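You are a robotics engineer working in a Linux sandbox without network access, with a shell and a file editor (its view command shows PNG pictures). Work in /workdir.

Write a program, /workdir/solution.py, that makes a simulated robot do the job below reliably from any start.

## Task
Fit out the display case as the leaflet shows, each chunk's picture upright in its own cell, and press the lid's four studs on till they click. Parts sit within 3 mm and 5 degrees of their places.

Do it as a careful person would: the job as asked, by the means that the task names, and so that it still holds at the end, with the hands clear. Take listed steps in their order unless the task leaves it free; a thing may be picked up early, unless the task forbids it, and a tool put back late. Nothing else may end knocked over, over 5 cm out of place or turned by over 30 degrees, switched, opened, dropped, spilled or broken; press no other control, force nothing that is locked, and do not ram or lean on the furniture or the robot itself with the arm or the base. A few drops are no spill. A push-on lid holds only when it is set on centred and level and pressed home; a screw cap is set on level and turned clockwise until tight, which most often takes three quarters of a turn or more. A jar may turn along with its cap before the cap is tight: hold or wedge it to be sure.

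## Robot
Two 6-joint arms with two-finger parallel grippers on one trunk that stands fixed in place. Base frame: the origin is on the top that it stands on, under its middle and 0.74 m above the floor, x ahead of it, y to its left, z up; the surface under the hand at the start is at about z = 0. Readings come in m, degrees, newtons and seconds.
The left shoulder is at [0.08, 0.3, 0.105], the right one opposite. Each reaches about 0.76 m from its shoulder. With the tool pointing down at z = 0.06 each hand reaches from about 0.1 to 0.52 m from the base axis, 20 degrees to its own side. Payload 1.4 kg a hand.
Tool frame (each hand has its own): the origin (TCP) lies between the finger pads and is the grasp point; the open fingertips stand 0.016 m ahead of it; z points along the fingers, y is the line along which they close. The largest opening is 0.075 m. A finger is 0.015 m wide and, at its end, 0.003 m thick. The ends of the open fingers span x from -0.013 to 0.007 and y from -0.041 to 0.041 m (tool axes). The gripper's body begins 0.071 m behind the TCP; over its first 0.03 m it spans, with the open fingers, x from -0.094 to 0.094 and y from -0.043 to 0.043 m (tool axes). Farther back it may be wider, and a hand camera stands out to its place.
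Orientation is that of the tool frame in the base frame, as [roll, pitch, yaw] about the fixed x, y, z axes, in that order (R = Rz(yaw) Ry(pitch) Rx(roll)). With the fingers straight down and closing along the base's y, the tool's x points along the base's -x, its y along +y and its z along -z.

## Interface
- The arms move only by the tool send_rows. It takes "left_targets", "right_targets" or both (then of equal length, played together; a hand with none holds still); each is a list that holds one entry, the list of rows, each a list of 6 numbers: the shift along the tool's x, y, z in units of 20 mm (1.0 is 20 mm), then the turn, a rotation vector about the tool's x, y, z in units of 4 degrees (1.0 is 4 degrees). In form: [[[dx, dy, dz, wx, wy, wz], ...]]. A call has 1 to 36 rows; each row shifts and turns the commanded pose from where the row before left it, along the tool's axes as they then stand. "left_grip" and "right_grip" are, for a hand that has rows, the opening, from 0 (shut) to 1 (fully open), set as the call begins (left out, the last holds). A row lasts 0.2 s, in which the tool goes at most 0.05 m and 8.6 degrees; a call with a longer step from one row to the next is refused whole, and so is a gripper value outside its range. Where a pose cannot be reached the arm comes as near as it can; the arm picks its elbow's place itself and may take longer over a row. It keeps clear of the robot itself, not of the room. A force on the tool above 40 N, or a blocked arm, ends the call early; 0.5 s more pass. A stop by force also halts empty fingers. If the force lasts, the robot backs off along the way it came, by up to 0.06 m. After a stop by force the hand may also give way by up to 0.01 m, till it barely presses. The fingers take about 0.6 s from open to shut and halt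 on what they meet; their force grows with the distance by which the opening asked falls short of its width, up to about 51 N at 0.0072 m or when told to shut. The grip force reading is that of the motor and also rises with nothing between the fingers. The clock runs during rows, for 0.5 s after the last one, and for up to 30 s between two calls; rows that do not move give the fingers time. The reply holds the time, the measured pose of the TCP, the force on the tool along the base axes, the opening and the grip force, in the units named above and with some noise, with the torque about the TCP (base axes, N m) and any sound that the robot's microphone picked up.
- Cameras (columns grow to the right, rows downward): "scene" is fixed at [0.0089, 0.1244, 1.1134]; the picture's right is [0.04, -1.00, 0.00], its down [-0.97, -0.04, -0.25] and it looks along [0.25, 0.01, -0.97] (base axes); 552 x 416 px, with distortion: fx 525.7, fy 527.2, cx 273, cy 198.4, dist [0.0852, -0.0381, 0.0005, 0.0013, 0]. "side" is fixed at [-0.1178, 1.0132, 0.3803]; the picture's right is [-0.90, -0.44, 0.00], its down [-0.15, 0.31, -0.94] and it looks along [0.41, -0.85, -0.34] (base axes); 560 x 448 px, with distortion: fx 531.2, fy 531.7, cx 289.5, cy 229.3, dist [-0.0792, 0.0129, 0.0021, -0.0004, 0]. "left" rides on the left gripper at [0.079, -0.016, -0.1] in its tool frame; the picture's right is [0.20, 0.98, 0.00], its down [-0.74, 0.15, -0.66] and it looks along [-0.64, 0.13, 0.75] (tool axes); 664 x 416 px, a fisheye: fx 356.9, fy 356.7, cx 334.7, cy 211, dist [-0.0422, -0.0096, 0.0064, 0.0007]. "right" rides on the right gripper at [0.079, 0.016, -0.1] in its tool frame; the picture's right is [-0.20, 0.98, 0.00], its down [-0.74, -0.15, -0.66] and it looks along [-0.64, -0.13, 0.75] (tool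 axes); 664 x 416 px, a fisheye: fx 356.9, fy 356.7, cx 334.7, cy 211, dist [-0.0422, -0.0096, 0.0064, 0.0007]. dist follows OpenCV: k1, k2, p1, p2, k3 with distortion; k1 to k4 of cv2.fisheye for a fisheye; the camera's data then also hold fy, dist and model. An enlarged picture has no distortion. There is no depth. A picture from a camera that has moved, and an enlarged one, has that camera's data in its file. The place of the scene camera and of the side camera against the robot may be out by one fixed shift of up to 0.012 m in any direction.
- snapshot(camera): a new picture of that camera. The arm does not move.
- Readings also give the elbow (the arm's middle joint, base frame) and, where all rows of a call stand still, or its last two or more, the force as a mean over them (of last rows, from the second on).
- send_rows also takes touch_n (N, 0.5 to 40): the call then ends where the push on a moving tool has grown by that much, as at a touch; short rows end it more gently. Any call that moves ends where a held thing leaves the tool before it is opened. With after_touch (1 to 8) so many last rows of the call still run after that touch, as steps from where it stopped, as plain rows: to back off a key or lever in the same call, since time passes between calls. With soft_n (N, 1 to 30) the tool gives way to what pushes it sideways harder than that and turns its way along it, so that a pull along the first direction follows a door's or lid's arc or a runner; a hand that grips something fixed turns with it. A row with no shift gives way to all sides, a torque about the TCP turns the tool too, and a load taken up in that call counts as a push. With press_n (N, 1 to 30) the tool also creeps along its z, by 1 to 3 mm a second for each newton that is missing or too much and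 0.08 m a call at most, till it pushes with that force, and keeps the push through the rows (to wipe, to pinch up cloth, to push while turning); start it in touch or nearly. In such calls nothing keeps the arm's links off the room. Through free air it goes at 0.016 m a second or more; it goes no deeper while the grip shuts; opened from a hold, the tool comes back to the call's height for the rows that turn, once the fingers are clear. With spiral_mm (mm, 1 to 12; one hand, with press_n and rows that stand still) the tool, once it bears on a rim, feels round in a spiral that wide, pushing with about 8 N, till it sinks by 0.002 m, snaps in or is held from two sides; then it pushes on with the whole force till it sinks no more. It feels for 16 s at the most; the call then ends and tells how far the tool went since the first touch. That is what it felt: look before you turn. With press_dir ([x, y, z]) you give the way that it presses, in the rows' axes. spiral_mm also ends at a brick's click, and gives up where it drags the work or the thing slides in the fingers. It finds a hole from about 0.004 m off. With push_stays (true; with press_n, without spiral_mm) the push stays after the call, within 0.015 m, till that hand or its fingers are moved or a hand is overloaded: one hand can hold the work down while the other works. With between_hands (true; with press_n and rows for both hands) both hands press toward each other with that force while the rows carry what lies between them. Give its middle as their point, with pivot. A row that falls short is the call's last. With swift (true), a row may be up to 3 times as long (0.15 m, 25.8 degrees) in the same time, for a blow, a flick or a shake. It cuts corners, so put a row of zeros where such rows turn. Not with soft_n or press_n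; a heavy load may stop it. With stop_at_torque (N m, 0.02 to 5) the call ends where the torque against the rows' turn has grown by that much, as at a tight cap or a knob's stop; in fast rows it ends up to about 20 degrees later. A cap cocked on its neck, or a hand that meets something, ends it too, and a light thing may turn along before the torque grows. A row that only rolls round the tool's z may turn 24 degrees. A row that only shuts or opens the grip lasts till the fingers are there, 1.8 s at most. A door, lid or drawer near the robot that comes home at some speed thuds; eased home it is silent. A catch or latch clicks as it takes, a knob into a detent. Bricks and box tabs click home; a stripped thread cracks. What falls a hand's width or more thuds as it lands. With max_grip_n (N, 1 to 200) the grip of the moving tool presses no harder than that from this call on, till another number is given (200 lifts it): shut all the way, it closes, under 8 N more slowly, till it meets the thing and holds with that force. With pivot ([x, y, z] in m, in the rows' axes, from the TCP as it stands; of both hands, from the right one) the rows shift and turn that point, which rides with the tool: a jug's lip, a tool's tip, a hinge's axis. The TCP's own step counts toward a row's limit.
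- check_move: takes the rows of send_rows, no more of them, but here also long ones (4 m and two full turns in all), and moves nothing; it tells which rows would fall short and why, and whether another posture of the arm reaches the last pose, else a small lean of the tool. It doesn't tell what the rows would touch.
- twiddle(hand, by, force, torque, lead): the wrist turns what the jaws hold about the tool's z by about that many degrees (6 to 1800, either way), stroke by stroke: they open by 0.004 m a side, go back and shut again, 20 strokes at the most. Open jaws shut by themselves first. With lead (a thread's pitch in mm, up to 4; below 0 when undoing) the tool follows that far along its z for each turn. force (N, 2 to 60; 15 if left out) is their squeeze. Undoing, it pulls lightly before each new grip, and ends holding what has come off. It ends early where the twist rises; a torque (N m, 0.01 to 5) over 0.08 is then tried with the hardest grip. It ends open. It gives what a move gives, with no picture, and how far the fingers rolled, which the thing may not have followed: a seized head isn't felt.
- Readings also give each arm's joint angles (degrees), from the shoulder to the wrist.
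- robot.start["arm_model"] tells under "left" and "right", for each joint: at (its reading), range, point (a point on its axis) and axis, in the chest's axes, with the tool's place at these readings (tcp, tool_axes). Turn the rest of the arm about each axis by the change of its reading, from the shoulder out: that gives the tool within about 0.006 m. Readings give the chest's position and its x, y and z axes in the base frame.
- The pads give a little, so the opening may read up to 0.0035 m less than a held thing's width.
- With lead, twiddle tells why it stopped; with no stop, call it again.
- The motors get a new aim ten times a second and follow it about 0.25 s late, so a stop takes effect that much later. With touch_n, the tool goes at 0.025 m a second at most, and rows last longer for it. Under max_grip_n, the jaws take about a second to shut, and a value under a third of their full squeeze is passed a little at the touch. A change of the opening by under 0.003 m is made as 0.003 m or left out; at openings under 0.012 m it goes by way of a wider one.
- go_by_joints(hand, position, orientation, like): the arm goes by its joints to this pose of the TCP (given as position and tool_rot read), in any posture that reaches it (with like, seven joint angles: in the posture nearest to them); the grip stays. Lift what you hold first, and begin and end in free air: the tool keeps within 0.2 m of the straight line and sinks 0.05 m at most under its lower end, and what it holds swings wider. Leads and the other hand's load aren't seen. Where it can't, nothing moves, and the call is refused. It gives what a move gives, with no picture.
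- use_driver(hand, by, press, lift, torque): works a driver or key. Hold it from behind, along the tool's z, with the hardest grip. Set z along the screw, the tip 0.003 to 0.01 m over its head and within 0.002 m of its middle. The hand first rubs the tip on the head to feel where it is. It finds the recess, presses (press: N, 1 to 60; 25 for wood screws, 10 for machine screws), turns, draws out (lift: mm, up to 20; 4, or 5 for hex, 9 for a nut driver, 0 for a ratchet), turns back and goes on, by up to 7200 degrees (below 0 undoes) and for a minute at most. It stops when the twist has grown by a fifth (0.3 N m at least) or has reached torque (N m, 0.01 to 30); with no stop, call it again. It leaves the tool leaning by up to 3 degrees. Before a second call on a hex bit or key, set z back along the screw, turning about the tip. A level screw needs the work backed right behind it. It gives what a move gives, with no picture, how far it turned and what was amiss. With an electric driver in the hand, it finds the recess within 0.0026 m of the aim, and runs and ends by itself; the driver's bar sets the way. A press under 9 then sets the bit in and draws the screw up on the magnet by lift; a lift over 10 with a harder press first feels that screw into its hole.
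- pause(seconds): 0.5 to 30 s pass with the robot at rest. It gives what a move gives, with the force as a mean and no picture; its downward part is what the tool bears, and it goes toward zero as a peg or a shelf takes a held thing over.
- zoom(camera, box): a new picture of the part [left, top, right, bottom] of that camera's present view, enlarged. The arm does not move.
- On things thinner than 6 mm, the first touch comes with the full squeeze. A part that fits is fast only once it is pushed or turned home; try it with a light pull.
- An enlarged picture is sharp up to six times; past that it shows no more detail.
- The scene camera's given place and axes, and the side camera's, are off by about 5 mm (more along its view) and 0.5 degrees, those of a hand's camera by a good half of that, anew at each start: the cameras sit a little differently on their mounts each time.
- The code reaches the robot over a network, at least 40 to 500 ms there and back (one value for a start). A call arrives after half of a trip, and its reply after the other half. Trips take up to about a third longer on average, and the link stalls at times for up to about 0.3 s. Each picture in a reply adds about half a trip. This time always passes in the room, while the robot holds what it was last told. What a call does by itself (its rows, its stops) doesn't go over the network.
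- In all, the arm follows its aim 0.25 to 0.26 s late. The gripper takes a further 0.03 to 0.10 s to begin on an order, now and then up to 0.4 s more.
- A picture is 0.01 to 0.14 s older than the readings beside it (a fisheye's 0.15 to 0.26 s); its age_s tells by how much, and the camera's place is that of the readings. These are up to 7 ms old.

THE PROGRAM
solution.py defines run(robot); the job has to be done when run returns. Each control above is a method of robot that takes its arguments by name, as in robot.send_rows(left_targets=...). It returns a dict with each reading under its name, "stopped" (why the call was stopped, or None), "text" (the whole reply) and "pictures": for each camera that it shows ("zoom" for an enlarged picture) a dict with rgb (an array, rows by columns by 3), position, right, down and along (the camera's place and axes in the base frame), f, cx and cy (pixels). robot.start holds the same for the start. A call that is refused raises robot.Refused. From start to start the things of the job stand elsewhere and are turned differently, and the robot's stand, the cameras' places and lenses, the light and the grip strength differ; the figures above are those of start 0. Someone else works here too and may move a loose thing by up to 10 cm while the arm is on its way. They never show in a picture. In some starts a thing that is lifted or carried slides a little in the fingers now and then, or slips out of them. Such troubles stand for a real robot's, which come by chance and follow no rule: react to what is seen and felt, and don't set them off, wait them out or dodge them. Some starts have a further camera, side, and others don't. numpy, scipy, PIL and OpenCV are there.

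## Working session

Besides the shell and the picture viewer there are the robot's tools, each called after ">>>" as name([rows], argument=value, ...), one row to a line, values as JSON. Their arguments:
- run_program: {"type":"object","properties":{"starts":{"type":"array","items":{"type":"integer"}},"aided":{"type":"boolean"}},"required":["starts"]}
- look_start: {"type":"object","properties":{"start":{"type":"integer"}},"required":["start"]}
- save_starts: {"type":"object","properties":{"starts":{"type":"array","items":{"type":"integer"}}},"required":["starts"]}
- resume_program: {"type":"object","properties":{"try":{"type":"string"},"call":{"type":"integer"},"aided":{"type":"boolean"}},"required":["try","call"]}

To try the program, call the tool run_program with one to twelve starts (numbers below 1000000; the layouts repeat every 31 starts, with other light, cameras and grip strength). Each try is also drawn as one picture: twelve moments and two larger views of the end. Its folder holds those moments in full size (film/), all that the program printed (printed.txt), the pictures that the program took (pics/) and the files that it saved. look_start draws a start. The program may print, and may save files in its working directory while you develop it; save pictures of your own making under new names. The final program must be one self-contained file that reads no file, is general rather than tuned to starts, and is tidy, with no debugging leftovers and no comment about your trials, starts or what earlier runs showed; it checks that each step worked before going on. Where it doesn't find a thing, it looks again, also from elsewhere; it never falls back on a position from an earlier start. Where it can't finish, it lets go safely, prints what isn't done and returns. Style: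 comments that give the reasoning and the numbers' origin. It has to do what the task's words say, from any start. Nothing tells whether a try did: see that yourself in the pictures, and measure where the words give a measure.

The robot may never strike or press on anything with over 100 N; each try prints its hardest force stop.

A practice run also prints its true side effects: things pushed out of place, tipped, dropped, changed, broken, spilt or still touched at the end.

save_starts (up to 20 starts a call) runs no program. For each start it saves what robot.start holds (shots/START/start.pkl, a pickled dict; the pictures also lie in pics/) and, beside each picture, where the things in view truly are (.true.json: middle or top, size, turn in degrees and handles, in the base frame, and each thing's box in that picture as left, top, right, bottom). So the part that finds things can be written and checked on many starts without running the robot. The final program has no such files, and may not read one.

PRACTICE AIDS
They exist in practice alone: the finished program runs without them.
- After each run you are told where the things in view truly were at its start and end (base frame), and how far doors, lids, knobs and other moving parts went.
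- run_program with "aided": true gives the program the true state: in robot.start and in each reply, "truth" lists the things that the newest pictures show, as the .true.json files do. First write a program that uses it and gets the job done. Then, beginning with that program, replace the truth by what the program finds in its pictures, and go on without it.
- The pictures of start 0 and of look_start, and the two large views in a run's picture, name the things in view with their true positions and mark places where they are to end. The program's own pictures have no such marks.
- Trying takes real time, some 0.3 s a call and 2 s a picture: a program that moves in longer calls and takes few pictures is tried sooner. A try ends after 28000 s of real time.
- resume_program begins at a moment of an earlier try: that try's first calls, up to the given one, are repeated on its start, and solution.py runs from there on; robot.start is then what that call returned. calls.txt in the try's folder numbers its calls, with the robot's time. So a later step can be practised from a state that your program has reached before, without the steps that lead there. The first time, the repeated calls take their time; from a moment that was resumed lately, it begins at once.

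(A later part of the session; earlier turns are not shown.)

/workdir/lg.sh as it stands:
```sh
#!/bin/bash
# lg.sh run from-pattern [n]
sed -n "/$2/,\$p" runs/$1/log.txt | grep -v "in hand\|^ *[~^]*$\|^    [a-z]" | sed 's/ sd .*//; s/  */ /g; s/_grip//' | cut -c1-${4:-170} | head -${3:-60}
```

```bash
cd /workdir && ./lg.sh 017_start7 "case yaw" 80; echo ------; ./lg.sh 017_start1 "case yaw" 80
```

```text
------
```

```bash
cd /workdir && wc -l src/*.py exp/*.py && cat lg.sh
```

```text
    99 src/10_geom.py
    80 src/20_picture.py
   205 src/30_shapes.py
   219 src/40_models.py
   157 src/45_find.py
    55 src/50_kin.py
    68 src/55_hand.py
    84 src/60_belief.py
   143 src/65_arm.py
   298 src/70_room.py
   107 src/80_parts.py
   428 src/90_job.py
    64 exp/base.py
    34 exp/e1.py
    19 exp/e2.py
    16 exp/e3.py
    20 exp/e4.py
    42 exp/trace.py
  2138 total
#!/bin/bash
# lg.sh run from-pattern [n]
sed -n "/$2/,\$p" runs/$1/log.txt | grep -v "in hand\|^ *[~^]*$\|^    [a-z]" | sed 's/ sd .*//; s/  */ /g; s/_grip//' | cut -c1-${4:-170} | head -${3:-60}
```

```bash
cd /workdir && ls runs | tail -8; ls runs/017_start7 runs/017_start1; wc -l runs/017_start*/log.txt; cat src/90_job.py
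```

```text
014_start3
014_start5
015_start1
015_start5
016_start1
016_start7
017_start1
017_start7
runs/017_start1:
calls.txt
film
film.png
fits.pkl
log.txt
over.pkl
pics
printed.txt
solution.py

runs/017_start7:
calls.txt
film
film.png
fits.pkl
log.txt
over.pkl
pics
printed.txt
solution.py
   63 runs/017_start1/log.txt
  122 runs/017_start7/log.txt
  185 total
# ---------------------------------------------------------------- the job

class Job(Room):
    def __init__(self, robot):
        super().__init__(robot)
        belief = self.belief
        self.dividers = [LongDivider(belief, "long divider", LONG_DIVIDER, pose(FLOOR * UP))]
        self.dividers += [ShortDivider(belief, f"short divider {k + 1}", SHORT_DIVIDER,
                                       standing(x * CELL_PITCH, 0, np.pi / 2, FLOOR)) for k, x in enumerate((0, -1, 1))]
        self.chunks = [ChunkPart(belief, f"{colour} chunk", Chunk(colour),
                                 standing((k % 4 - 1.5) * CELL_PITCH, (0.5 - k // 4) * ROW_PITCH, 0, FLOOR))
                       for k, colour in enumerate(CHUNKS)]
        self.lid = LidPart(belief, "lid", LID, pose(RIM * UP))
        self.studs = [Stud(belief, f"stud {k + 1}", STUD, pose(pin + LID_THICKNESS * UP)) for k, pin in enumerate(PINS)]
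        self.parts = self.dividers + self.chunks + [self.lid] + self.studs      # in the leaflet's order
        self.case, self.leaflet = Case(belief, "case", None), Leaflet(belief, "leaflet", LEAFLET)
        self.rack = Rack(belief, "rack", None)
        for divider, seat in zip(self.dividers, RACK_SEATS):
            divider.reset(self.rack, seat, spread([1.0 * MM, 0.3 * MM, 0.3 * MM], [1.0 * DEG, 0.1 * DEG, 0.2 * DEG]))
        self.regroup()
        self.things = [self.case, self.leaflet, self.rack] + self.parts
        self.front_known = False

    def regroup(self):
        """A divider that is not being dealt with counts as a part of the rack or case that it stands in."""
        for holder, shape in (self.rack, rack_shape), (self.case, case_shape):
            holder.shape = shape([(d.shape, d.local) for d in self.dividers if d.parent is holder and not d.known])

    # ---- finding things

    def survey(self):
        for arm in self.arms:
            self.calibrate_camera(arm)
        picture = self.overview()
        self.search([thing for thing in self.things if thing not in self.dividers], picture)
        if self.case.known:
            self.read_nameplate(picture)

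    def search(self, wanted, picture, area=TABLE):
        """Find these things in a picture and, as long as any is missing, through the hands' cameras."""
        unseen = from_above(picture, 0, 0.04, np.clip(area, *self.mat))[0].reshape(-1, 3)
        for _ in range(10):
            wanted = [thing for thing in wanted if not self.find(thing, picture, area)]
            if not wanted or not len(unseen):
                break
            picture, shown = self.look_from_elsewhere(unseen)
            if picture is None:
                break
            unseen = unseen[~shown]
        return not wanted

    def read_nameplate(self, picture):
        """Settle which long side is the front, if either shows well: the brass plate is yellower than the wood beside it."""
        picture.T, eye = self.cameras[picture.camera].T, (inverse(self.case.T) @ picture.T)[:3, 3]
        side = np.sign(eye[1])
        x = np.r_[np.arange(-38, 39, 2), np.arange(55, 94, 2), np.arange(-93, -54, 2)]
        points = carry(self.case.T, box(x, [72 * side], (14, 17, 20)))
        uv = picture.pixel(points)
        shows = picture.inside(uv) & ~self.hidden(picture.camera, points, self.solids([self.case], self.arms))
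        plate = np.repeat(np.abs(x) < 45, 3)
        if unit(eye - [0, 0.072 * side, 0])[1] * side < 0.3 or min(shows[plate].mean(), shows[~plate].mean()) < 0.3:
            return
        blue = tint(picture.sample(uv))[:, 1]
        yellower = np.median(blue[shows & ~plate]) - np.median(blue[shows & plate])
        trace("nameplate", picture.camera, side, yellower)
        self.front_known = yellower > 0.25 or abs(yellower) < 0.08
        if self.front_known and (yellower > 0.25) == (side > 0):
            self.case.local = self.case.local @ HALF_TURN
            self.belief.loosen(self.case, np.zeros((6, 6)), [-1, -1, 1, -1, -1, 1])

    def find_front(self):
        points = box(range(-75, 76, 15), (-72, 72), (17,))
        for _ in range(4):
            if self.front_known:
                return
            picture, shown = self.look_from_elsewhere(carry(self.case.T, points), np.outer(np.sign(points[:, 1]), self.case.T[:3, 1]))
            if picture is None:
                break
            if self.track(self.case, [picture]):
                self.read_nameplate(picture)
                points = points[~shown]
            else:
                self.find_again(self.case)
        if not self.front_known:
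            raise Setback("the nameplate was not seen")

    def track(self, thing, pictures):
        """Measure a thing where it is expected, or else a good way around there."""
        return any(self.measure(thing, pictures, spread(size * np.array([1, 1, 0]) * MM, [0, 0, size * MM / thing.shape.radius]))
                   for size in (0.3, 8))

    def find_again(self, thing):
        """Look for a thing that is not where it was: nearby first, then all over the table."""
        near = thing.T[:2, 3] + np.array([[-1], [1]]) * (0.15 + thing.reach)
        corners = block(near[:, 0], near[:, 1], (0, 0.04))
        for arm in self.arms:
            if not arm.load:
                self.park(arm, block(np.linspace(*near[:, 0], 9), np.linspace(*near[:, 1], 9), (0,)))
        if not self.search([thing], self.close_up("scene", corners), near) and not self.search([thing], self.sharp_scene()):
            raise Setback(f"the {thing.name} was not found")

    def views(self, arm, thing, close):
        """The hand camera's whole view and, if asked for, one enlarged to the thing."""
        pictures = [self.picture(arm.side)]
        return pictures + [self.close_up(arm.side, carry(thing.T, thing.shape.corners))] if close else pictures

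    def sight(self, arm, thing, pictures):
        """Measure a thing on the table from the hand. If it has been moved, find it and have the step planned anew."""
        expected = thing.T
        if not self.track(thing, pictures):
            near = thing.T[:2, 3] + np.array([[-1], [1]]) * (0.15 + thing.reach)
            if not self.find(thing, pictures[0], near):
                self.find_again(thing)
                raise Setback(f"the {thing.name} was not where it had been")
        if length(apart(expected, thing.T)[:3]) > 0.025:
            raise Setback(f"the {thing.name} was not where it had been")

    # ---- choosing hand and grip

    def rate(self, part, arm, at, rise, gap):
        """For each grip, the cost of holding the part with it at this pose and of getting there from above."""
        T = at @ part.grips
        cost = strain(arm.side, T) + strain(arm.side, over(T, rise)) + strain(arm.side, T + pose(rise * UP) - np.eye(4)) / 9
        able = np.flatnonzero(np.isfinite(cost))
        for poses, least, plenty in ((T, 0.3 * MM, 3 * MM), (over(T, rise), 3 * MM, 0.02)) if len(able) else ():
            room = self.clearance(arm, joints_for(arm.side, poses[able]), gap, without=[part], other_arm=False)
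            cost[able] += np.where(room > least, 2 * np.maximum(1 - room / plenty, 0) ** 2, np.inf)
        return cost

    def rise_of(self, part):
        return part.depth if part.parent is self.case else 0.02 if part.shape.radius > 0.05 else 0.004

    def plan(self, part):
        """The hand and grip to take a part with, and the spot on the table to bring it to first if no
        grip serves both where it lies and at its seat: from there it is taken anew, by either hand."""
        taking = np.array([self.rate(part, arm, part.T, self.rise_of(part), self.opening_for(part)) for arm in self.arms])
        seating = np.array([self.seat_costs(part, arm) for arm in self.arms])
        direct = taking + seating + 1.5 * part.costs
        k, g = np.unravel_index(direct.argmin(), direct.shape)
        best = direct.min(), self.arms[k], part.grips[g], None
        detour = 2.5
        if best[0] > detour and np.isfinite(taking.min() + seating.min()):
            first, second = taking + part.costs, seating + 1.5 * part.costs
            spots, crowding = self.free_spots(part)
            reach = np.full((len(spots),) + taking.shape, np.inf)
            for k, arm in enumerate(self.arms):
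                useful = (first[k] < first.min() + 1.0) | (second[k] < second.min() + 1.0)
                reach[:, k, useful] = strain(arm.side, spots[:, None] @ part.grips[useful])
            rough = (reach + first).min((1, 2)) + (reach + second).min((1, 2)) + crowding
            for count, s in enumerate(np.argsort(rough)[:150]):
                if rough[s] + detour >= best[0] or (count > 8 and best[0] < rough[s] + detour + 0.5):
                    break
                there = np.array([self.rate(part, arm, spots[s], 0.02, part.opening) for arm in self.arms])
                k, g = np.unravel_index((there + first).argmin(), first.shape)
                cost = (there + first).min() + (there + second).min() + crowding[s] + detour
                if cost < best[0]:
                    best = cost, self.arms[k], part.grips[g], spots[s]
        trace("plan", part.name, "at", part.T[:3, 3], "cost %.2f direct %.2f" % (best[0], direct.min()), best[1].side, "tilt %.0f" % (180 - lean_of(best[2]) / DEG), None if best[3] is None else best[3][:2, 3])
        if not np.isfinite(best[0]):
            raise Setback(f"no hand can bring the {part.name} to its seat")
        return best[1:]

    def opening_for(self, part):
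        return part.width[1] + 1 * MM if part.parent is self.case else part.opening

    def seat_costs(self, part, arm):
        gap = part.width[1] + 1 * MM
        if part in self.studs:      # round, so of a grip only the tilt matters here
            costs = self.rate(part, arm, self.case.T @ part.seat, part.depth, gap).reshape(len(part.seats), -1)
            return np.tile(costs.min(0), len(costs))
        return np.min([self.rate(part, arm, self.case.T @ seat, part.depth, gap) for seat in part.seats], 0)

    def free_spots(self, part):
        """Poses on the mat where a part could be put down, and a cost for being near other things or far off."""
        turns = range(0, 360, 30) if part not in self.studs else range(0, 360, 45)
        spots = np.array([standing(x, y, yaw * DEG) for x in np.arange(0.12, 0.5, 0.035)
                          for y in np.arange(-0.49, 0.6, 0.035) for yaw in turns])
        way = np.linalg.norm(spots[:, None, :2, 3] - [part.T[:2, 3], self.case.T[:2, 3]], axis=2)
        outline = np.vstack([part.shape.corners[::1 + len(part.shape.corners) // 16], part.shape.edges[::6, :3]])
        outline = np.vstack([outline * [share, share, 1] for share in np.arange(1, 0, -0.035 / part.shape.radius)])
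        points = outline @ spots[:, :3, :3].transpose(0, 2, 1) + spots[:, None, :3, 3]
        room = np.minimum(points[..., :2] - self.mat[0], self.mat[1] - points[..., :2]).min((1, 2))
        for shape, T in self.solids([part]):
            near = (room > 0.02) & (np.linalg.norm(spots[:, :3, 3] - carry(T, shape.middle), axis=1) < shape.radius + part.shape.radius + 0.05)
            room[near] = np.minimum(room[near], shape.clearance(T, points[near]).min(1))
        free = room > 0.02
        return spots[free], (np.maximum(1 - room / 0.05, 0) + 0.5 * way.sum(1))[free]

    # ---- taking and putting down

    def take(self, arm, part, grip):
        rise, opening = self.rise_of(part), self.opening_for(part)
        self.travel(arm, joints_for(arm.side, over(part.T @ grip, rise)), opening)
        self.sight_part(arm, part)
        # A second look with the fingertips just above the part leaves only a short way to go blind.
        T = part.T @ grip
        clear = part.shape.high[2] + 8 * MM - (grip[2, 3] - 0.016)
        near = shifted(T, min(rise, clear) * UP + max(clear - rise, 0) * T[:3, 2] / T[2, 2])
        arm.move(near)
        self.sight_part(arm, part)
        T = part.T @ grip
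        arm.move(shifted(T, min(rise, clear) * UP), T, step=0.008)
        if length(apart(arm.T, T)[:3]) > 1.2 * MM:
            arm.move(T)
        trace("at grasp", apart(arm.T, T) / U_)
        arm.grip(0)
        if not part.width[0] - 2 * MM < arm.gap < part.width[1] + 2 * MM:
            arm.grip(opening)
            arm.move(near, over(T, rise))
            part.loosen([5 * MM, 5 * MM, 0], [0, 0, 0.1])
            raise Setback(f"the fingers missed the {part.name}")
        part.ride_on(arm)
        part.settle_in(inverse(grip))
        arm.load, part.fitted = part, False
        arm.move(shifted(arm.T, rise * UP), over(arm.T, rise), step=0.012)

    def sight_part(self, arm, part):
        pictures = [self.picture(arm.side)]
        if part.parent is self.belief:
            self.sight(arm, part, pictures)
        else:
            self.sight(arm, part.parent, pictures)
            if not self.track(part, pictures):
                raise Setback(f"the {part.name} was not where it had been")

    def see_load(self, arm, pictures):
        """Measure how the part lies in the hand, where it may have slid."""
        part = arm.load
        if arm.gap > part.width[0] - 2 * MM:
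            for size in 1, 8:
                slide = adjoint(inverse(part.local))
                slack = spread(np.array([0.5 * size, 0.1, 0.5 * size]) * MM, np.array([0.1, 0.6 * size, 0.1]) * DEG)
                if self.measure(part, pictures, slide @ slack @ slide.T):
                    trace("in hand", part.name, as_six(part.local) / U_)
                    return
        raise Setback(f"the {part.name} is not in the hand as it was")

    def put_down(self, arm, spot):
        part = arm.load
        self.travel(arm, joints_for(arm.side, over(spot @ inverse(part.local), 0.02)))
        self.see_load(arm, [self.picture(arm.side)])
        T = spot @ inverse(part.local)
        arm.move(shifted(T, 0.02 * UP), T, step=0.012, free=False)
        arm.grip(part.opening)
        arm.load = None
        part.stand(part.T, 2 * MM, 2 * MM / part.shape.radius)
        arm.move(shifted(T, 0.02 * UP), over(T, 0.02))

    def fetch(self, part):
        """Get a part into a hand that can bring it to its seat."""
        for _ in range(4):
            arm, grip, spot = self.plan(part)
            self.take(arm, part, grip)
            if spot is None:
                return arm
            self.put_down(arm, spot)
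        raise Setback(f"no grip on the {part.name} served")

    # ---- fitting

    def tool_at(self, part, seat, height=0.0):
        return self.case.T @ shifted(seat, height * UP) @ inverse(part.local)

    def off_seat(self, part, seat):
        """How far each corner of a part is from its place (n x 3, in the case's axes)."""
        return carry(inverse(self.case.T) @ part.T, part.shape.corners) - carry(seat, part.shape.corners)

    def see_both(self, arm):
        pictures = [self.picture(arm.side)]
        self.sight(arm, self.case, pictures)
        self.see_load(arm, pictures)

    def line_up(self, arm, seat, height, tolerance):
        """Hold the part that high over its seat, looking and correcting until it is within the tolerance."""
        part = arm.load
        for attempt in range(6):
            arm.settle(self.tool_at(part, seat, height))
            self.see_both(arm)
            off = self.off_seat(part, seat)
            trace("line up", as_six(inverse(seat) @ inverse(self.case.T) @ part.T) / U_, np.abs(off[:, :2]).max() / MM)
            if np.abs(off[:, :2]).max() < tolerance * (1 + attempt / 4):
                return
        raise Setback(f"the {part.name} could not be lined up")

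    def bring(self, arm):
        """Carry the held part to over the handiest of its seats."""
        part, costs = arm.load, []
        for seat in part.seats:
            T = np.array([self.tool_at(part, seat), over(self.tool_at(part, seat), part.depth)])
            q = joints_for(arm.side, T)
            if ((q > LOWEST) & (q < HIGHEST)).all():
                room = self.clearance(arm, q, arm.gap + 4 * MM, without=[part], other_arm=False)
                costs.append(np.minimum(strain(arm.side, T), 2).sum() + (np.maximum(1 - room / [3 * MM, 0.02], 0) ** 2).sum() * 2)
            else:
                costs.append(np.inf)
        if min(costs) > 10:
            raise Setback(f"the {part.name} cannot be fitted as it is held")
        seat = part.seats[np.argmin(costs)]
        self.travel(arm, joints_for(arm.side, over(self.tool_at(part, seat), part.depth)))
        self.see_both(arm)
        return seat

    def press(self, arm, commands, force, **options):
        down = arm.T[:3, :3].T @ -UP
        return arm.send(commands, press_n=force, press_dir=down.tolist(), **options)

    def wiggle_in(self, arm, size, force):
        """Press lightly while the part's ends rub to and fro, ever wider, so that each finds its slot."""
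        part, commands = arm.load, []
        held = arm.command @ part.local
        for k in range(30):
            sway = size * min((k + 4) / 18, 1, (30 - k) / 6)
            one, other, lengthwise = sway * np.sin(np.array([1.57, 1.1, 0.7]) * (k + 1))
            change = standing(0.5 * lengthwise, (one + other) / 2, (one - other) / (2 * part.shape.high[0]))
            commands.append(held @ change @ inverse(part.local))
        self.press(arm, commands + [arm.command] * 3, force)
        self.case.loosen([MM, MM, 0], [0, 0, 0.4 * DEG])

    def let_go(self, arm):
        part = arm.load
        arm.grip(arm.gap + 6 * MM)
        arm.load = None
        part.ride_on(self.case)
        part.loosen(MM, MM / part.shape.radius)
        arm.move(shifted(arm.T, part.depth * UP), over(arm.T, part.depth), step=0.012)

    def height_over(self, part, seat):
        return self.off_seat(part, seat)[:, 2].mean()

    def slot_in(self, arm, seat, depth):
        """For a divider, which goes that deep into its slots, and for the lid, which does so over its pins."""
        part = arm.load
        for size in 1.5, 2.5, 4:
            self.line_up(arm, seat, depth + 6 * MM, 1 * MM)
            arm.move(self.tool_at(part, seat, depth + 1.5 * MM), free=False)
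            for _ in range(2):
                self.wiggle_in(arm, size * MM, 5)
                self.see_both(arm)
                trace("after wiggle", as_six(inverse(seat) @ inverse(self.case.T) @ part.T) / U_)
                if self.height_over(part, seat) < 3.5 * MM:
                    return self.press(arm, [arm.command] * 6, 12)
            arm.move(shifted(arm.T, (depth + 6 * MM - self.height_over(part, seat)) * UP))
        raise Setback(f"the {part.name} did not go down into its seat")

    def set_in(self, arm, seat):
        part = arm.load
        arm.move(self.tool_at(part, seat, part.depth))
        self.see_both(arm)
        arm.move(self.tool_at(part, seat, part.depth), self.tool_at(part, seat, 6 * MM))
        self.line_up(arm, seat, 3 * MM, 1.2 * MM)
        self.press(arm, [arm.command] * 6, 2)

    def click_on(self, arm, seat):
        part = arm.load
        self.line_up(arm, seat, 0.013, 0.6 * MM)
        arm.move(self.tool_at(part, seat, 0.0095), free=False)
        self.press(arm, [arm.command] * 10, 30, spiral_mm=3)

    def install(self, part):
        if part in self.dividers and part.parent is self.rack:
            part.known = True
            self.regroup()
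        if not part.known:
            self.find_again(part)
        arm = self.hand_of(part) if self.hand_of(part) in self.arms else self.fetch(part)
        seat = self.bring(arm)
        if part in self.chunks:
            self.set_in(arm, seat)
        elif part in self.studs:
            self.click_on(arm, seat)
        else:
            self.slot_in(arm, seat, PIN_TOP - RIM if part is self.lid else DIVIDER_HEIGHT)
        self.let_go(arm)
        self.sight_part(arm, part)
        trace("left", self, part, seat)
        if np.abs(self.off_seat(part, seat)).max() > part.tolerance:
            raise Setback(f"the {part.name} does not sit in its place")
        part.fitted = True
        if part in self.dividers:
            part.reset(self.case, seat, spread(0.3 * MM, 0.2 * DEG))
            part.known = False
            self.regroup()

    # ---- getting over setbacks

    def back_off(self):
        """Raise the hands, and note if one has lost what it held."""
        for arm in self.arms:
            if arm.load and arm.gap < arm.load.width[0] - 2 * MM:
                arm.load.stand(arm.load.T, 0.1, 1.0)
                arm.load.known, arm.load = False, None
            if arm.T[2, 3] < CARRY_HEIGHT - 0.02:
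                arm.move(shifted(arm.T, 0.03 * UP), over(arm.T, 0.03))

    def set_aside(self, arm):
        """Put down whatever a hand holds, on a free spot nearby."""
        part = arm.load
        spots, crowding = self.free_spots(part)
        T = spots @ inverse(part.local)
        cost = strain(arm.side, T) + strain(arm.side, over(T, 0.02)) + crowding
        for s in np.argsort(cost)[:min(200, np.isfinite(cost).sum())]:
            q = joints_for(arm.side, np.array([T[s], over(T[s], 0.02)]))
            if (self.clearance(arm, q, part.opening, without=[part], other_arm=False) > [0, 0.015]).all():
                return self.put_down(arm, spots[s])
        raise Setback(f"there is no spot to put the {part.name} on")

    def persist(self, step, *args):
        """Try a step again after each setback; after every second one, with the part gripped anew."""
        for attempt in range(10):
            try:
                if attempt:
                    self.back_off()
                for arm in self.arms:
                    if arm.load and attempt % 2 == 0:
                        self.set_aside(arm)
                return step(*args)
            except (Setback, self.robot.Refused) as setback:
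                reason = str(setback)
                trace("setback", reason)
        raise Setback(reason)

    def work(self):
        self.persist(self.survey)
        self.persist(self.find_front)
        for part in self.parts:
            self.persist(self.install, part)
```

```bash
cd /workdir && cat src/65_arm.py src/70_room.py
```

```text
# ---------------------------------------------------------------- moving an arm

class Setback(Exception):
    """A step did not go as planned."""


class Arm:
    """Takes true poses and sends the commands that lead there. The true joint angles are the read
    ones plus a fixed offset, a sag in step with the joint's load, and the gears' play."""

    OFFSET_SD = np.array([1.2, 1.2, 1.2, 1.5, 2.0, 2.0]) * DEG
    SAG, SAG_SD = np.array([0, 0.04, 0.3, 0.6, 0.5, 0]) * DEG, np.array([0, 0.08, 0.15, 0.3, 0.4, 0]) * DEG   # per N m
    PLAY_SD = np.array([0.12, 0.05, 0.06, 0.12, 0.16, 0.13]) * DEG
    ROW = np.repeat([0.02, 4 * DEG], 3)         # the units of send_rows

    def __init__(self, robot, side, belief):
        self.robot, self.side, self.belief = robot, side, belief
        self.error = np.array([np.zeros(6), self.SAG, np.zeros(6)])
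        belief.admit(self, np.diag(np.r_[self.OFFSET_SD, self.SAG_SD, self.PLAY_SD] ** 2))
        self.camera = Frame(belief, self, MOUNTS[side], spread([1.5 * MM, 1.5 * MM, 4 * MM], 0.35 * DEG))
        self.q, self.load = None, None
        self.take(robot.start)
        self.command = self.reading

    def take(self, reply):
        roll, pitch, yaw = np.array(reply[self.side + "_tool_rot"]) * DEG
        self.reading = pose(reply[self.side + "_position"], about(2, yaw) @ about(1, pitch) @ about(0, roll))
        self.gap, self.reply = reply[self.side + "_finger_gap"], reply
        q = joints_for(self.side, self.reading)
        if self.q is not None:      # a joint that moves by more than its play may come to rest anywhere in it
            moved = np.abs(q - self.q)
            keep = np.exp(-0.02 - moved / (0.5 * DEG))
            self.error[2] *= keep
            drift = (0.05 * DEG) ** 2 * moved
            self.belief.loosen(self, np.diag(np.r_[drift, np.zeros(6), (1 - keep ** 2) * self.PLAY_SD ** 2]),
                               np.r_[np.ones(12), keep])
        self.q = q

    def loads(self, q):
        """Gravity's torque on each joint, less that of a middling posture; the masses are rough guesses."""
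        near = q + np.vstack([np.zeros(6), 1e-5 * np.eye(6)])
        height = skeleton(self.side, near)[..., 2] @ [0.65, 1.1, 0.9, 0.4]
        height += tool_pose(self.side, near)[:, 2] @ [-0.0445, 0, -0.09, 1]
        return 9.81 * (height[0] - height[1:]) / 1e-5 - [0, 7.4, 5.6, 0, 0, 0]

    def misreading(self, q):
        return self.error[0] + self.error[1] * self.loads(q) + self.error[2]

    @property
    def joints(self):
        return self.q + self.misreading(self.q)

    @property
    def T(self):
        return tool_pose(self.side, self.joints)

    def locate(self):
        T, *near = tool_pose(self.side, self.joints + np.vstack([np.zeros(6), 1e-4 * np.eye(6)]))
        each = np.array([as_six(inverse(T) @ N) for N in near]).T / 1e-4
        J = np.zeros((6, len(self.belief.cov)))
        J[:, self.span] = np.c_[each, each * self.loads(self.q), each]
        return T, J

    def correct(self, change):
        self.error += change.reshape(3, 6)

    def solids(self, q=None):
        """The arm as (shape, pose) pairs, to tell what it hides and what it stands in the way of."""
        q = self.joints if q is None else q
        cube = block((-1, 1), (-1, 1), (-1, 1)) @ about(2, -q[0])
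        lumps = [centre + cube * radius for centre, radius in zip(*limb_balls(self.side, q))]
        limbs = [[BASES[self.side] + 0.04 * cube, lumps[2]], lumps[3:7], lumps[6:]]
        return [(Shape([(np.vstack(limb), HIDING) for limb in limbs]), np.eye(4)),
                (hand_shape(round(self.gap, 3)), tool_pose(self.side, q))]

    def send(self, commands, gap=None, **options):
        """Run through these commanded poses, one row each. Tells why the robot stopped early, if it did."""
        if gap is not None:
            options[self.side + "_grip"] = float(np.clip(gap / WIDEST, 0, 1))
        for first in range(0, len(commands), 36):
            rows = []
            for T in commands[first:first + 36]:
                rows.append((as_six(inverse(self.command) @ T) / self.ROW).tolist())
                self.command = T
            self.take(self.robot.send_rows(**{self.side + "_targets": [rows]}, **options))
            trace("send", self.side, len(rows), options, self.reply)
            if self.reply["stopped"] or "press_n" in options:
                self.command = self.reading
                return self.reply["stopped"]
        return None

    def commands_along(self, path, step, rest=2):
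        """Rows along a fine path of true joint angles, easing in and out, with some still rows at the end."""
        poses = tool_pose(self.side, np.array([q - self.misreading(q) for q in path]))
        lag = apart(poses[0], self.command)
        changes = np.array([apart(A, B) for A, B in zip(poses, poses[1:])])
        effort = np.maximum(np.linalg.norm(changes[:, :3], axis=1) / step, np.linalg.norm(changes[:, 3:], axis=1) / (7 * DEG))
        effort = np.r_[0, np.cumsum(effort + 1e-9)]
        count = int(effort[-1] + 2.0)
        pace = np.minimum(np.minimum(np.arange(count) + 1, count - np.arange(count)), 2.5)
        commands = []
        for done in np.cumsum(pace) / pace.sum():
            at = np.interp(done * effort[-1], effort, np.arange(len(poses)))
            k = min(int(at), len(changes) - 1)
            commands.append(advanced(poses[k], (at - k) * changes[k] + (1 - done) * lag))
        return commands + commands[-1:] * rest

    def straight(self, *goals):
        """Joint angles along straight lines of the tool through these poses."""
        corners = [self.T, *goals]
        poses = [advanced(A, share * apart(A, B)) for A, B in zip(corners, goals) for share in np.linspace(0, 1, 6)]
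        path = joints_for(self.side, np.array(poses))
        if np.isnan(path).any():
            raise Setback("out of reach")
        return path

    def follow(self, path, step=0.04, gap=None, free=True):
        """Go along a path that should meet nothing; free: it ends touching nothing, too."""
        stopped = self.send(self.commands_along(path, step), gap)
        short = length(apart(self.reading, self.command)[:3])
        if free or short > 0.02:
            self.command = self.reading         # from here on, steps count from where the arm came to rest
        if stopped or short > 0.02:
            raise Setback(f"the {self.side} arm was held up")

    def move(self, *goals, step=0.015, gap=None, free=True):
        self.follow(self.straight(*goals), step, gap, free)

    def settle(self, goal, gap=None):
        """Go to a nearby pose exactly. Friction leaves a joint up to a third of a degree off its
        command; a shiver that dies away brings it to the middle of that band."""
        commands = self.commands_along(self.straight(goal), 0.015, rest=0)
        q = joints_for(self.side, commands[-1])
        swing = np.linspace(0.6, 0.1, 10) * (-1) ** np.arange(10) * DEG
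        shiver = tool_pose(self.side, q + np.outer(swing, [1, 0.7, -1, 1, 1, 1]))
        if self.send(commands + list(shiver) + commands[-1:] * 2, gap):
            raise Setback(f"the {self.side} arm was held up")
        self.command = self.reading

    def grip(self, gap, **options):
        self.send([self.command] * 5, gap, **options)


# ---------------------------------------------------------------- the room: looking, and keeping clear

class Thing(Frame):
    """A thing on the table. How it is searched for: stencil, the height and reach of that, the grid's
    pitch, the turns to try, and the share of its outline that must show for it to count as seen."""

    stencil, level, reach, pitch, yaws, enough = None, 0.0, 0.2, 5 * MM, (0.0,), 0.55
    vague = 1.2         # how far off the stencil's best place may be, in pitches

    def __init__(self, belief, name, shape):
        super().__init__(belief, belief, np.eye(4), np.eye(6))
        self.name, self.shape, self.known = name, shape, False

    def stand(self, T, shift, angle):
        """Believe it to stand flat on the table at about T."""
        self.reset(self.belief, standing(*T[:2, 3], yaw_of(T)), spread([shift, shift, 0.2 * MM], [0.001, 0.001, angle]))

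    def guesses(self, picture, area):
        return sweep(picture, self.stencil, self.level, self.reach, self.pitch, self.yaws, area)


class Case(Thing):
    stencil, level, yaws = staticmethod(case_stencil), RIM, np.arange(0, 180, 4) * DEG


class Rack(Thing):
    stencil, level, pitch, yaws, enough = staticmethod(rack_stencil), 0.0325, 4 * MM, np.arange(0, 360, 5) * DEG, 0.5

    def guesses(self, picture, area):
        """But for the long divider's ends, it looks the same the other way round."""
        for T in super().guesses(picture, area):
            yield from (T, T @ standing(0, RACK_SEATS[3][1, 3], np.pi))


class Leaflet(Thing):
    stencil, reach, yaws, enough, vague = staticmethod(leaflet_stencil), 0.25, np.arange(-40, 41, 2) * DEG, 0.7, 4

    def guesses(self, picture, area):
        """The foot of the back wall looks much the same, but has no mat beyond its ends."""
        back = mat_bounds(picture)[1, 0]
        return [T for T in super().guesses(picture, area) if T[0, 3] < back - 0.05]


# The robot's own fixed parts: each arm's foot plate and column, and the camera mast between them.
FIXTURES = [(Shape([(box((-40, 40), (-102, 102), (0, 4)), HIDING),
                    (np.vstack([circle(0.036, z, 12) for z in (0, 0.06)]), HIDING),
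                    (np.vstack([circle(0.056, z, 12) for z in (0.06, 0.145)]), HIDING)]), standing(*base[:2]))
            for base in BASES.values()]
FIXTURES += [(Shape([(np.vstack([circle(0.052, z, 12) for z in (0, 0.06)]), HIDING)]), np.eye(4))]
MAST = Shape([(box((-250, 35), (-32, 32), (0, 800)), HIDING)]), np.eye(4)       # it leans back within this
FOLDED = np.array([-55, 146, 25, 0, 0]) * DEG       # all joints but the swing: low and short, so it hides little


def lookouts():
    """Postures from which a hand's camera overlooks the table, either aslant or straight down."""
    postures = []
    for reach in 0.18, 0.27, 0.36:
        q = joints_for("left", pose(BASES["left"] + [reach, 0, 0.03], about(1, np.pi)))
        for swing, wrist in itertools.product(range(-130, 131, 13), [(0, 0), (0, 90), (0, -90), (-30, 90), (30, -90)]):
            postures.append(np.r_[swing * DEG, q[1:4], np.radians(wrist)])
    return np.array(postures)


LOOKOUTS = lookouts()


class Room:
    def __init__(self, robot):
        self.robot, self.belief = robot, Belief()
        self.arms = [Arm(robot, side, self.belief) for side in BASES]
        self.lenses = {name: Picture(robot.start["pictures"][name], name) for name in ("scene", *BASES)}
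        self.cameras = {arm.side: arm.camera for arm in self.arms}
        self.cameras["scene"] = Frame(self.belief, self.belief, self.lenses["scene"].T, spread([0.007, 0.007, 0.01], 0.6 * DEG))
        self.things, self.mat = [], None

    # ---- pictures

    def picture(self, camera, box=None):
        if box is None:
            result = Picture(self.robot.snapshot(camera=camera)["pictures"][camera], camera)
        else:
            result = Picture(self.robot.zoom(camera=camera, box=[int(v) for v in box])["pictures"]["zoom"], camera)
        result.T = self.cameras[camera].T
        trace("picture", result)
        return result

    def close_up(self, camera, points):
        """A picture enlarged to these points of the room, as far as they are in view."""
        lens = self.lenses[camera]
        uv = lens.project(carry(inverse(self.cameras[camera].T), points))
        size = np.array([lens.width, lens.height])
        low, high = np.clip(uv.min(0) - 12, 0, size), np.clip(uv.max(0) + 12, 0, size)
        return self.picture(camera, np.r_[low, high] if (high - low > 20).all() else None)

    def sharp_scene(self):
        whole = self.picture("scene")
        size = np.array([whole.width, whole.height])
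        boxes = [np.r_[np.maximum(size * cell // 3 - 6, 0), np.minimum(size * (cell + 1) // 3 + 6, size)]
                 for cell in np.array(list(np.ndindex(3, 3)))]
        return mosaic(whole, [self.picture("scene", box) for box in boxes])

    def calibrate_camera(self, arm):
        """Find how a hand's camera sits from where it sees the open fingers."""
        guess, J = self.belief.between(arm.camera, arm)
        fit = fit_edges([self.lenses[arm.side]], FingerOutline(arm.gap), guess, J @ self.belief.cov @ J.T)
        if fit.share > 0.4:
            self.belief.learn(J, fit, spread(0.15 * MM, 0.15 * DEG))

    # ---- measuring and finding

    def solids(self, without=(), arms=()):
        return (FIXTURES + [(thing.shape, thing.T) for thing in self.things if thing.known and thing not in without] +
                [solid for arm in arms for solid in arm.solids()])

    def hidden(self, camera, points, solids):
        view = inverse(self.cameras[camera].T)
        X = carry(view, points)
        return cast([(shape, view @ T) for shape, T in solids], unit(X))[0] < np.linalg.norm(X, axis=1)

    def hand_of(self, frame):
        while frame is not self.belief and frame not in self.arms:
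            frame = frame.parent
        return frame

    def fit(self, thing, pictures, cov):
        """Fit a thing about where it is believed to be. What stands or rides with it shifts along with it."""
        view = inverse(self.cameras[pictures[0].camera].T)
        guess = view @ thing.T
        along = [other for other in self.things
                 if other.known and other is not thing and self.hand_of(other) is self.hand_of(thing)]
        fixed = [(shape, view @ T) for shape, T in self.solids(along + [thing], self.arms * pictures[0].shows_arms)]
        along = [(other.shape, inverse(thing.T) @ other.T) for other in along]
        fit = thing.shape.fit(pictures, guess, cov + spread(0.05 * MM, 0.02 * DEG),
                              lambda T: fixed + [(shape, T @ offset) for shape, offset in along])
        trace("fit", thing, pictures, guess, cov, fit, fixed + [(shape, fit.T @ offset) for shape, offset in along])
        return fit

    def doubt(self, thing, fit, picture):
        """The error that a fit has however good it looks. Blur and my sizes misplace an edge a little,
        which in a small thing makes a large error of distance and tilt."""
        eye = inverse(fit.T)[:3, 3] - thing.shape.middle
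        share = (0.2 * MM + 0.5 * length(eye) / picture.focal[0]) / (1.2 * thing.shape.radius)
        return spread(0.1 * MM, share * np.array([2, 2, 0.5])) + np.pad(np.outer(eye, eye) * share ** 2, (0, 3))

    def measure(self, thing, pictures, slack=None):
        """Refine a thing's pose from pictures, allowing that it has moved by slack. False if it is not seen."""
        slack = np.zeros((6, 6)) if slack is None else slack
        _, J = self.belief.between(self.cameras[pictures[0].camera], thing)
        fit = self.fit(thing, pictures, 2 * J @ self.belief.cov @ J.T + slack)
        if fit.share < thing.enough or fit.count < 10:
            return False
        self.belief.loosen(thing, slack)
        self.belief.learn(J, fit, self.doubt(thing, fit, pictures[-1]))
        return True

    def find(self, thing, picture, area=TABLE):
        """Search a picture for a thing that stands somewhere on the table."""
        camera, before = self.cameras[picture.camera], (thing.parent, thing.local, self.belief.cov.copy())
        riders = [other for other in self.things if thing in (other, other.parent)]
        others, tried = self.solids(riders, self.arms * picture.shows_arms), []
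        picture.T = camera.T

        def possible(T):
            """On the mat and, if it is small, not just a detail of some other thing."""
            behind = picture.on_level(picture.pixel(carry(T, [thing.shape.middle])), 5 * MM)
            return (((T[:2, 3] > self.mat[0] - 0.03) & (T[:2, 3] < self.mat[1] + 0.03)).all() and
                    (thing.shape.radius > 0.05 or not self.hidden(picture.camera, behind, others)[0]))

        for guess in thing.guesses(picture, area):
            if not possible(guess):
                continue
            thing.stand(guess, 0.1, 1.0)
            G, J = self.belief.between(camera, thing)
            ray = unit(inverse(G)[:3, 3])       # the guess tells the direction in which it lies, and its turn
            told = np.pad(np.eye(3) - np.outer(ray, ray), (0, 3)) / (thing.vague * thing.pitch) ** 2
            told[5, 5] = (3 * DEG) ** -2
            fit = self.fit(thing, [picture], np.linalg.inv(np.linalg.inv(J @ self.belief.cov @ J.T) + told))
            tried.append((fit.share * (fit.count >= 20) * possible(camera.T @ fit.T), len(tried), guess, J, fit))
            if len(tried) == 6 or (len(tried) % 2 == 0 and max(tried)[0] > thing.enough + 0.15):
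                break
        if not tried or max(tried)[0] < thing.enough:
            thing.parent, thing.local, self.belief.cov = before
            return False
        _, _, guess, J, fit = max(tried)
        thing.stand(guess, 0.1, 1.0)
        self.belief.learn(J, fit, self.doubt(thing, fit, picture))
        thing.known = True
        return True

    # ---- keeping clear

    def clearance(self, arm, q, gap, load=None, without=(), other_arm=True):
        """For each row of joint angles, the least distance of the arm from anything else.
        load is (thing, its pose in the hand); the things in without do not count."""
        balls = hand_balls(arm.side, gap)
        if load:
            thing, held = load
            points = np.vstack([thing.shape.corners[::1 + len(thing.shape.corners) // 24], thing.shape.edges[::5, :3]])
            balls = np.vstack([balls, np.c_[carry(held, points), np.zeros(len(points))]])
            without = [*without, thing]
        T = tool_pose(arm.side, q)
        hand = balls[:, :3] @ T[:, :3, :3].transpose(0, 2, 1) + T[:, None, :3, 3]
        limbs, thickness = limb_balls(arm.side, q)
        points, radii = np.concatenate([hand, limbs[:, 2:]], 1), np.r_[balls[:, 3], thickness[2:]]
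        # The table, and the walls that stand along the mat's far and right edges.
        room = np.minimum(points[..., 2], np.minimum(self.mat[1, 0] - points[..., 0], points[..., 1] - self.mat[0, 1]) - 0.01)
        for shape, place in [MAST] + self.solids(without, [other for other in self.arms if other is not arm and other_arm]):
            room = np.minimum(room, shape.clearance(place, points) - shape.berth)
        own = np.linalg.norm(hand[:, :, None] - limbs[:, None, :4], axis=3) - thickness[:4] - balls[:, 3:]
        return np.minimum((room - radii).min(1), own.min((1, 2)) - 0.01)

    def route(self, arm, goal, gap):
        """A clear path of joint angles: straight if that will do, else by the shortest detour among many tried."""
        load = arm.load and (arm.load, arm.load.local)
        start, rng = arm.joints, np.random.default_rng(0)
        ends = self.clearance(arm, np.array([start, goal]), gap, load)
        lifted = joints_for(arm.side, tool_pose(arm.side, np.array([start, goal])) + pose(0.04 * UP) - np.eye(4))
        routes = [[], list(lifted), [np.r_[start[0], FOLDED]], [np.r_[goal[0], FOLDED]],
                  [np.r_[start[0], FOLDED], np.r_[goal[0], FOLDED]]]
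        for size in np.linspace(0.1, 0.9, 120):
            aside = rng.standard_normal(6) * size * [0.4, 0.6, 0.6, 0.6, 0, 0.6]
            shares = np.sort(rng.random(2))
            routes.append([start + share * (goal - start) + aside for share in shares])
        routes = [np.array([start, *corners, goal]) for corners in routes
                  if all(((q > LOWEST + 0.04) & (q < HIGHEST - 0.04)).all() and q[2] > 0.5 for q in corners)]
        for corners in sorted(routes, key=lambda r: np.linalg.norm(np.diff(r, axis=0), axis=1).sum()):
            path = np.vstack([np.linspace(a, b, int(np.abs(b - a).max() / (3 * DEG)) + 3) for a, b in zip(corners, corners[1:])])
            # Two centimetres of room, but near either end no more than there is at that end.
            from_ends = np.abs(path[:, None] - [start, goal]).max(2)
            needed = np.minimum(0.02, (ends - 2 * MM + 0.03 * from_ends).min(1))
            if (self.clearance(arm, path, gap, load) >= needed).all():
                return path
        raise Setback(f"no clear way for the {arm.side} arm")

    def travel(self, arm, goal, gap=None):
        for other in self.arms:
            if other is not arm and np.abs(other.q[1:] - FOLDED).max() > 0.2:
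                self.park(other)
        arm.follow(self.route(arm, goal, max(arm.gap, gap or 0)), gap=gap)

    def park(self, arm, keep_in_view=None):
        """Fold an arm away, swung to where it hides the fewest of these points from the scene camera."""
        outward = np.sign(BASES[arm.side][1])
        postures = np.array([np.r_[swing * outward * DEG, FOLDED] for swing in (10, 0, -15, 40, -35, 70, 100, 130)])
        room = self.clearance(arm, postures, arm.gap)
        postures = postures[room >= min(0.025, room.max())]
        if keep_in_view is not None:
            postures = sorted(postures, key=lambda q: self.hidden("scene", keep_in_view, arm.solids(q)).sum())
        for posture in postures:
            if np.abs(arm.joints - posture).max() < 0.1:
                return
            with contextlib.suppress(Setback):
                return arm.follow(self.route(arm, posture, arm.gap))
        raise Setback(f"no room to fold the {arm.side} arm")

    def look_from_elsewhere(self, points, facing=None, arms=None):
        """Bring a hand's camera to where it sees most of these points (of faces with these normals).
        Gives its picture and which points it shows; no picture if none can be seen."""
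        views = []
        for arm in arms or self.arms:
            postures = LOOKOUTS[self.clearance(arm, LOOKOUTS, arm.gap, other_arm=False) > 0.025]
            hand = [(hand_shape(WIDEST), inverse(arm.camera.local))]
            for q, T in zip(postures, tool_pose(arm.side, postures) @ arm.camera.local):
                X, toward = carry(inverse(T), points), unit(T[:3, 3] - points)
                distance = np.linalg.norm(X, axis=1)
                square = (toward * (UP if facing is None else facing)).sum(1)
                shows = self.lenses[arm.side].inside(self.lenses[arm.side].project(X), 30) & (square > 0.4) & (distance < 0.42)
                shows[shows] = np.isinf(cast(hand, unit(X[shows]))[0])
                views.append(((shows * (1 + square - distance)).sum(), arm, q, shows))
        for worth, arm, q, shows in sorted(views, key=lambda view: -view[0])[:5]:
            if worth > 0:
                with contextlib.suppress(Setback):
                    self.travel(arm, q, None if arm.load else WIDEST)
                    return self.picture(arm.side), shows
        return None, None

    def overview(self):
        """A sharp picture of the whole table, put together from two postures of the arms so that they hide little."""
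        first = self.sharp_scene()
        if self.mat is None:
            self.mat = mat_bounds(first)
        arms = [solid for arm in self.arms for solid in arm.solids()]
        points, _, shows = from_above(first, 0, 0.02, self.mat)
        unseen = points[shows][self.hidden("scene", points[shows], arms)]
        for arm in self.arms:
            self.park(arm, unseen)
        second = self.sharp_scene()
        pixels = np.stack(np.meshgrid(np.arange(0, first.width, 8), np.arange(0, first.height, 8)), -1)
        ground = first.on_level(pixels.reshape(-1, 2), 0)
        covered = self.hidden("scene", ground, [solid for arm in self.arms for solid in arm.solids()])
        covered = cv2.dilate(np.float32(covered).reshape(pixels.shape[:2]), np.ones((5, 5)))
        covered *= ~self.hidden("scene", ground, arms).reshape(covered.shape)
        blend = cv2.resize(cv2.blur(covered, (3, 3)), (first.width, first.height))[..., None]
        second.rgb, second.shows_arms = second.rgb + blend * (first.rgb - second.rgb), False
        trace("overview", self, second)
        return second
```

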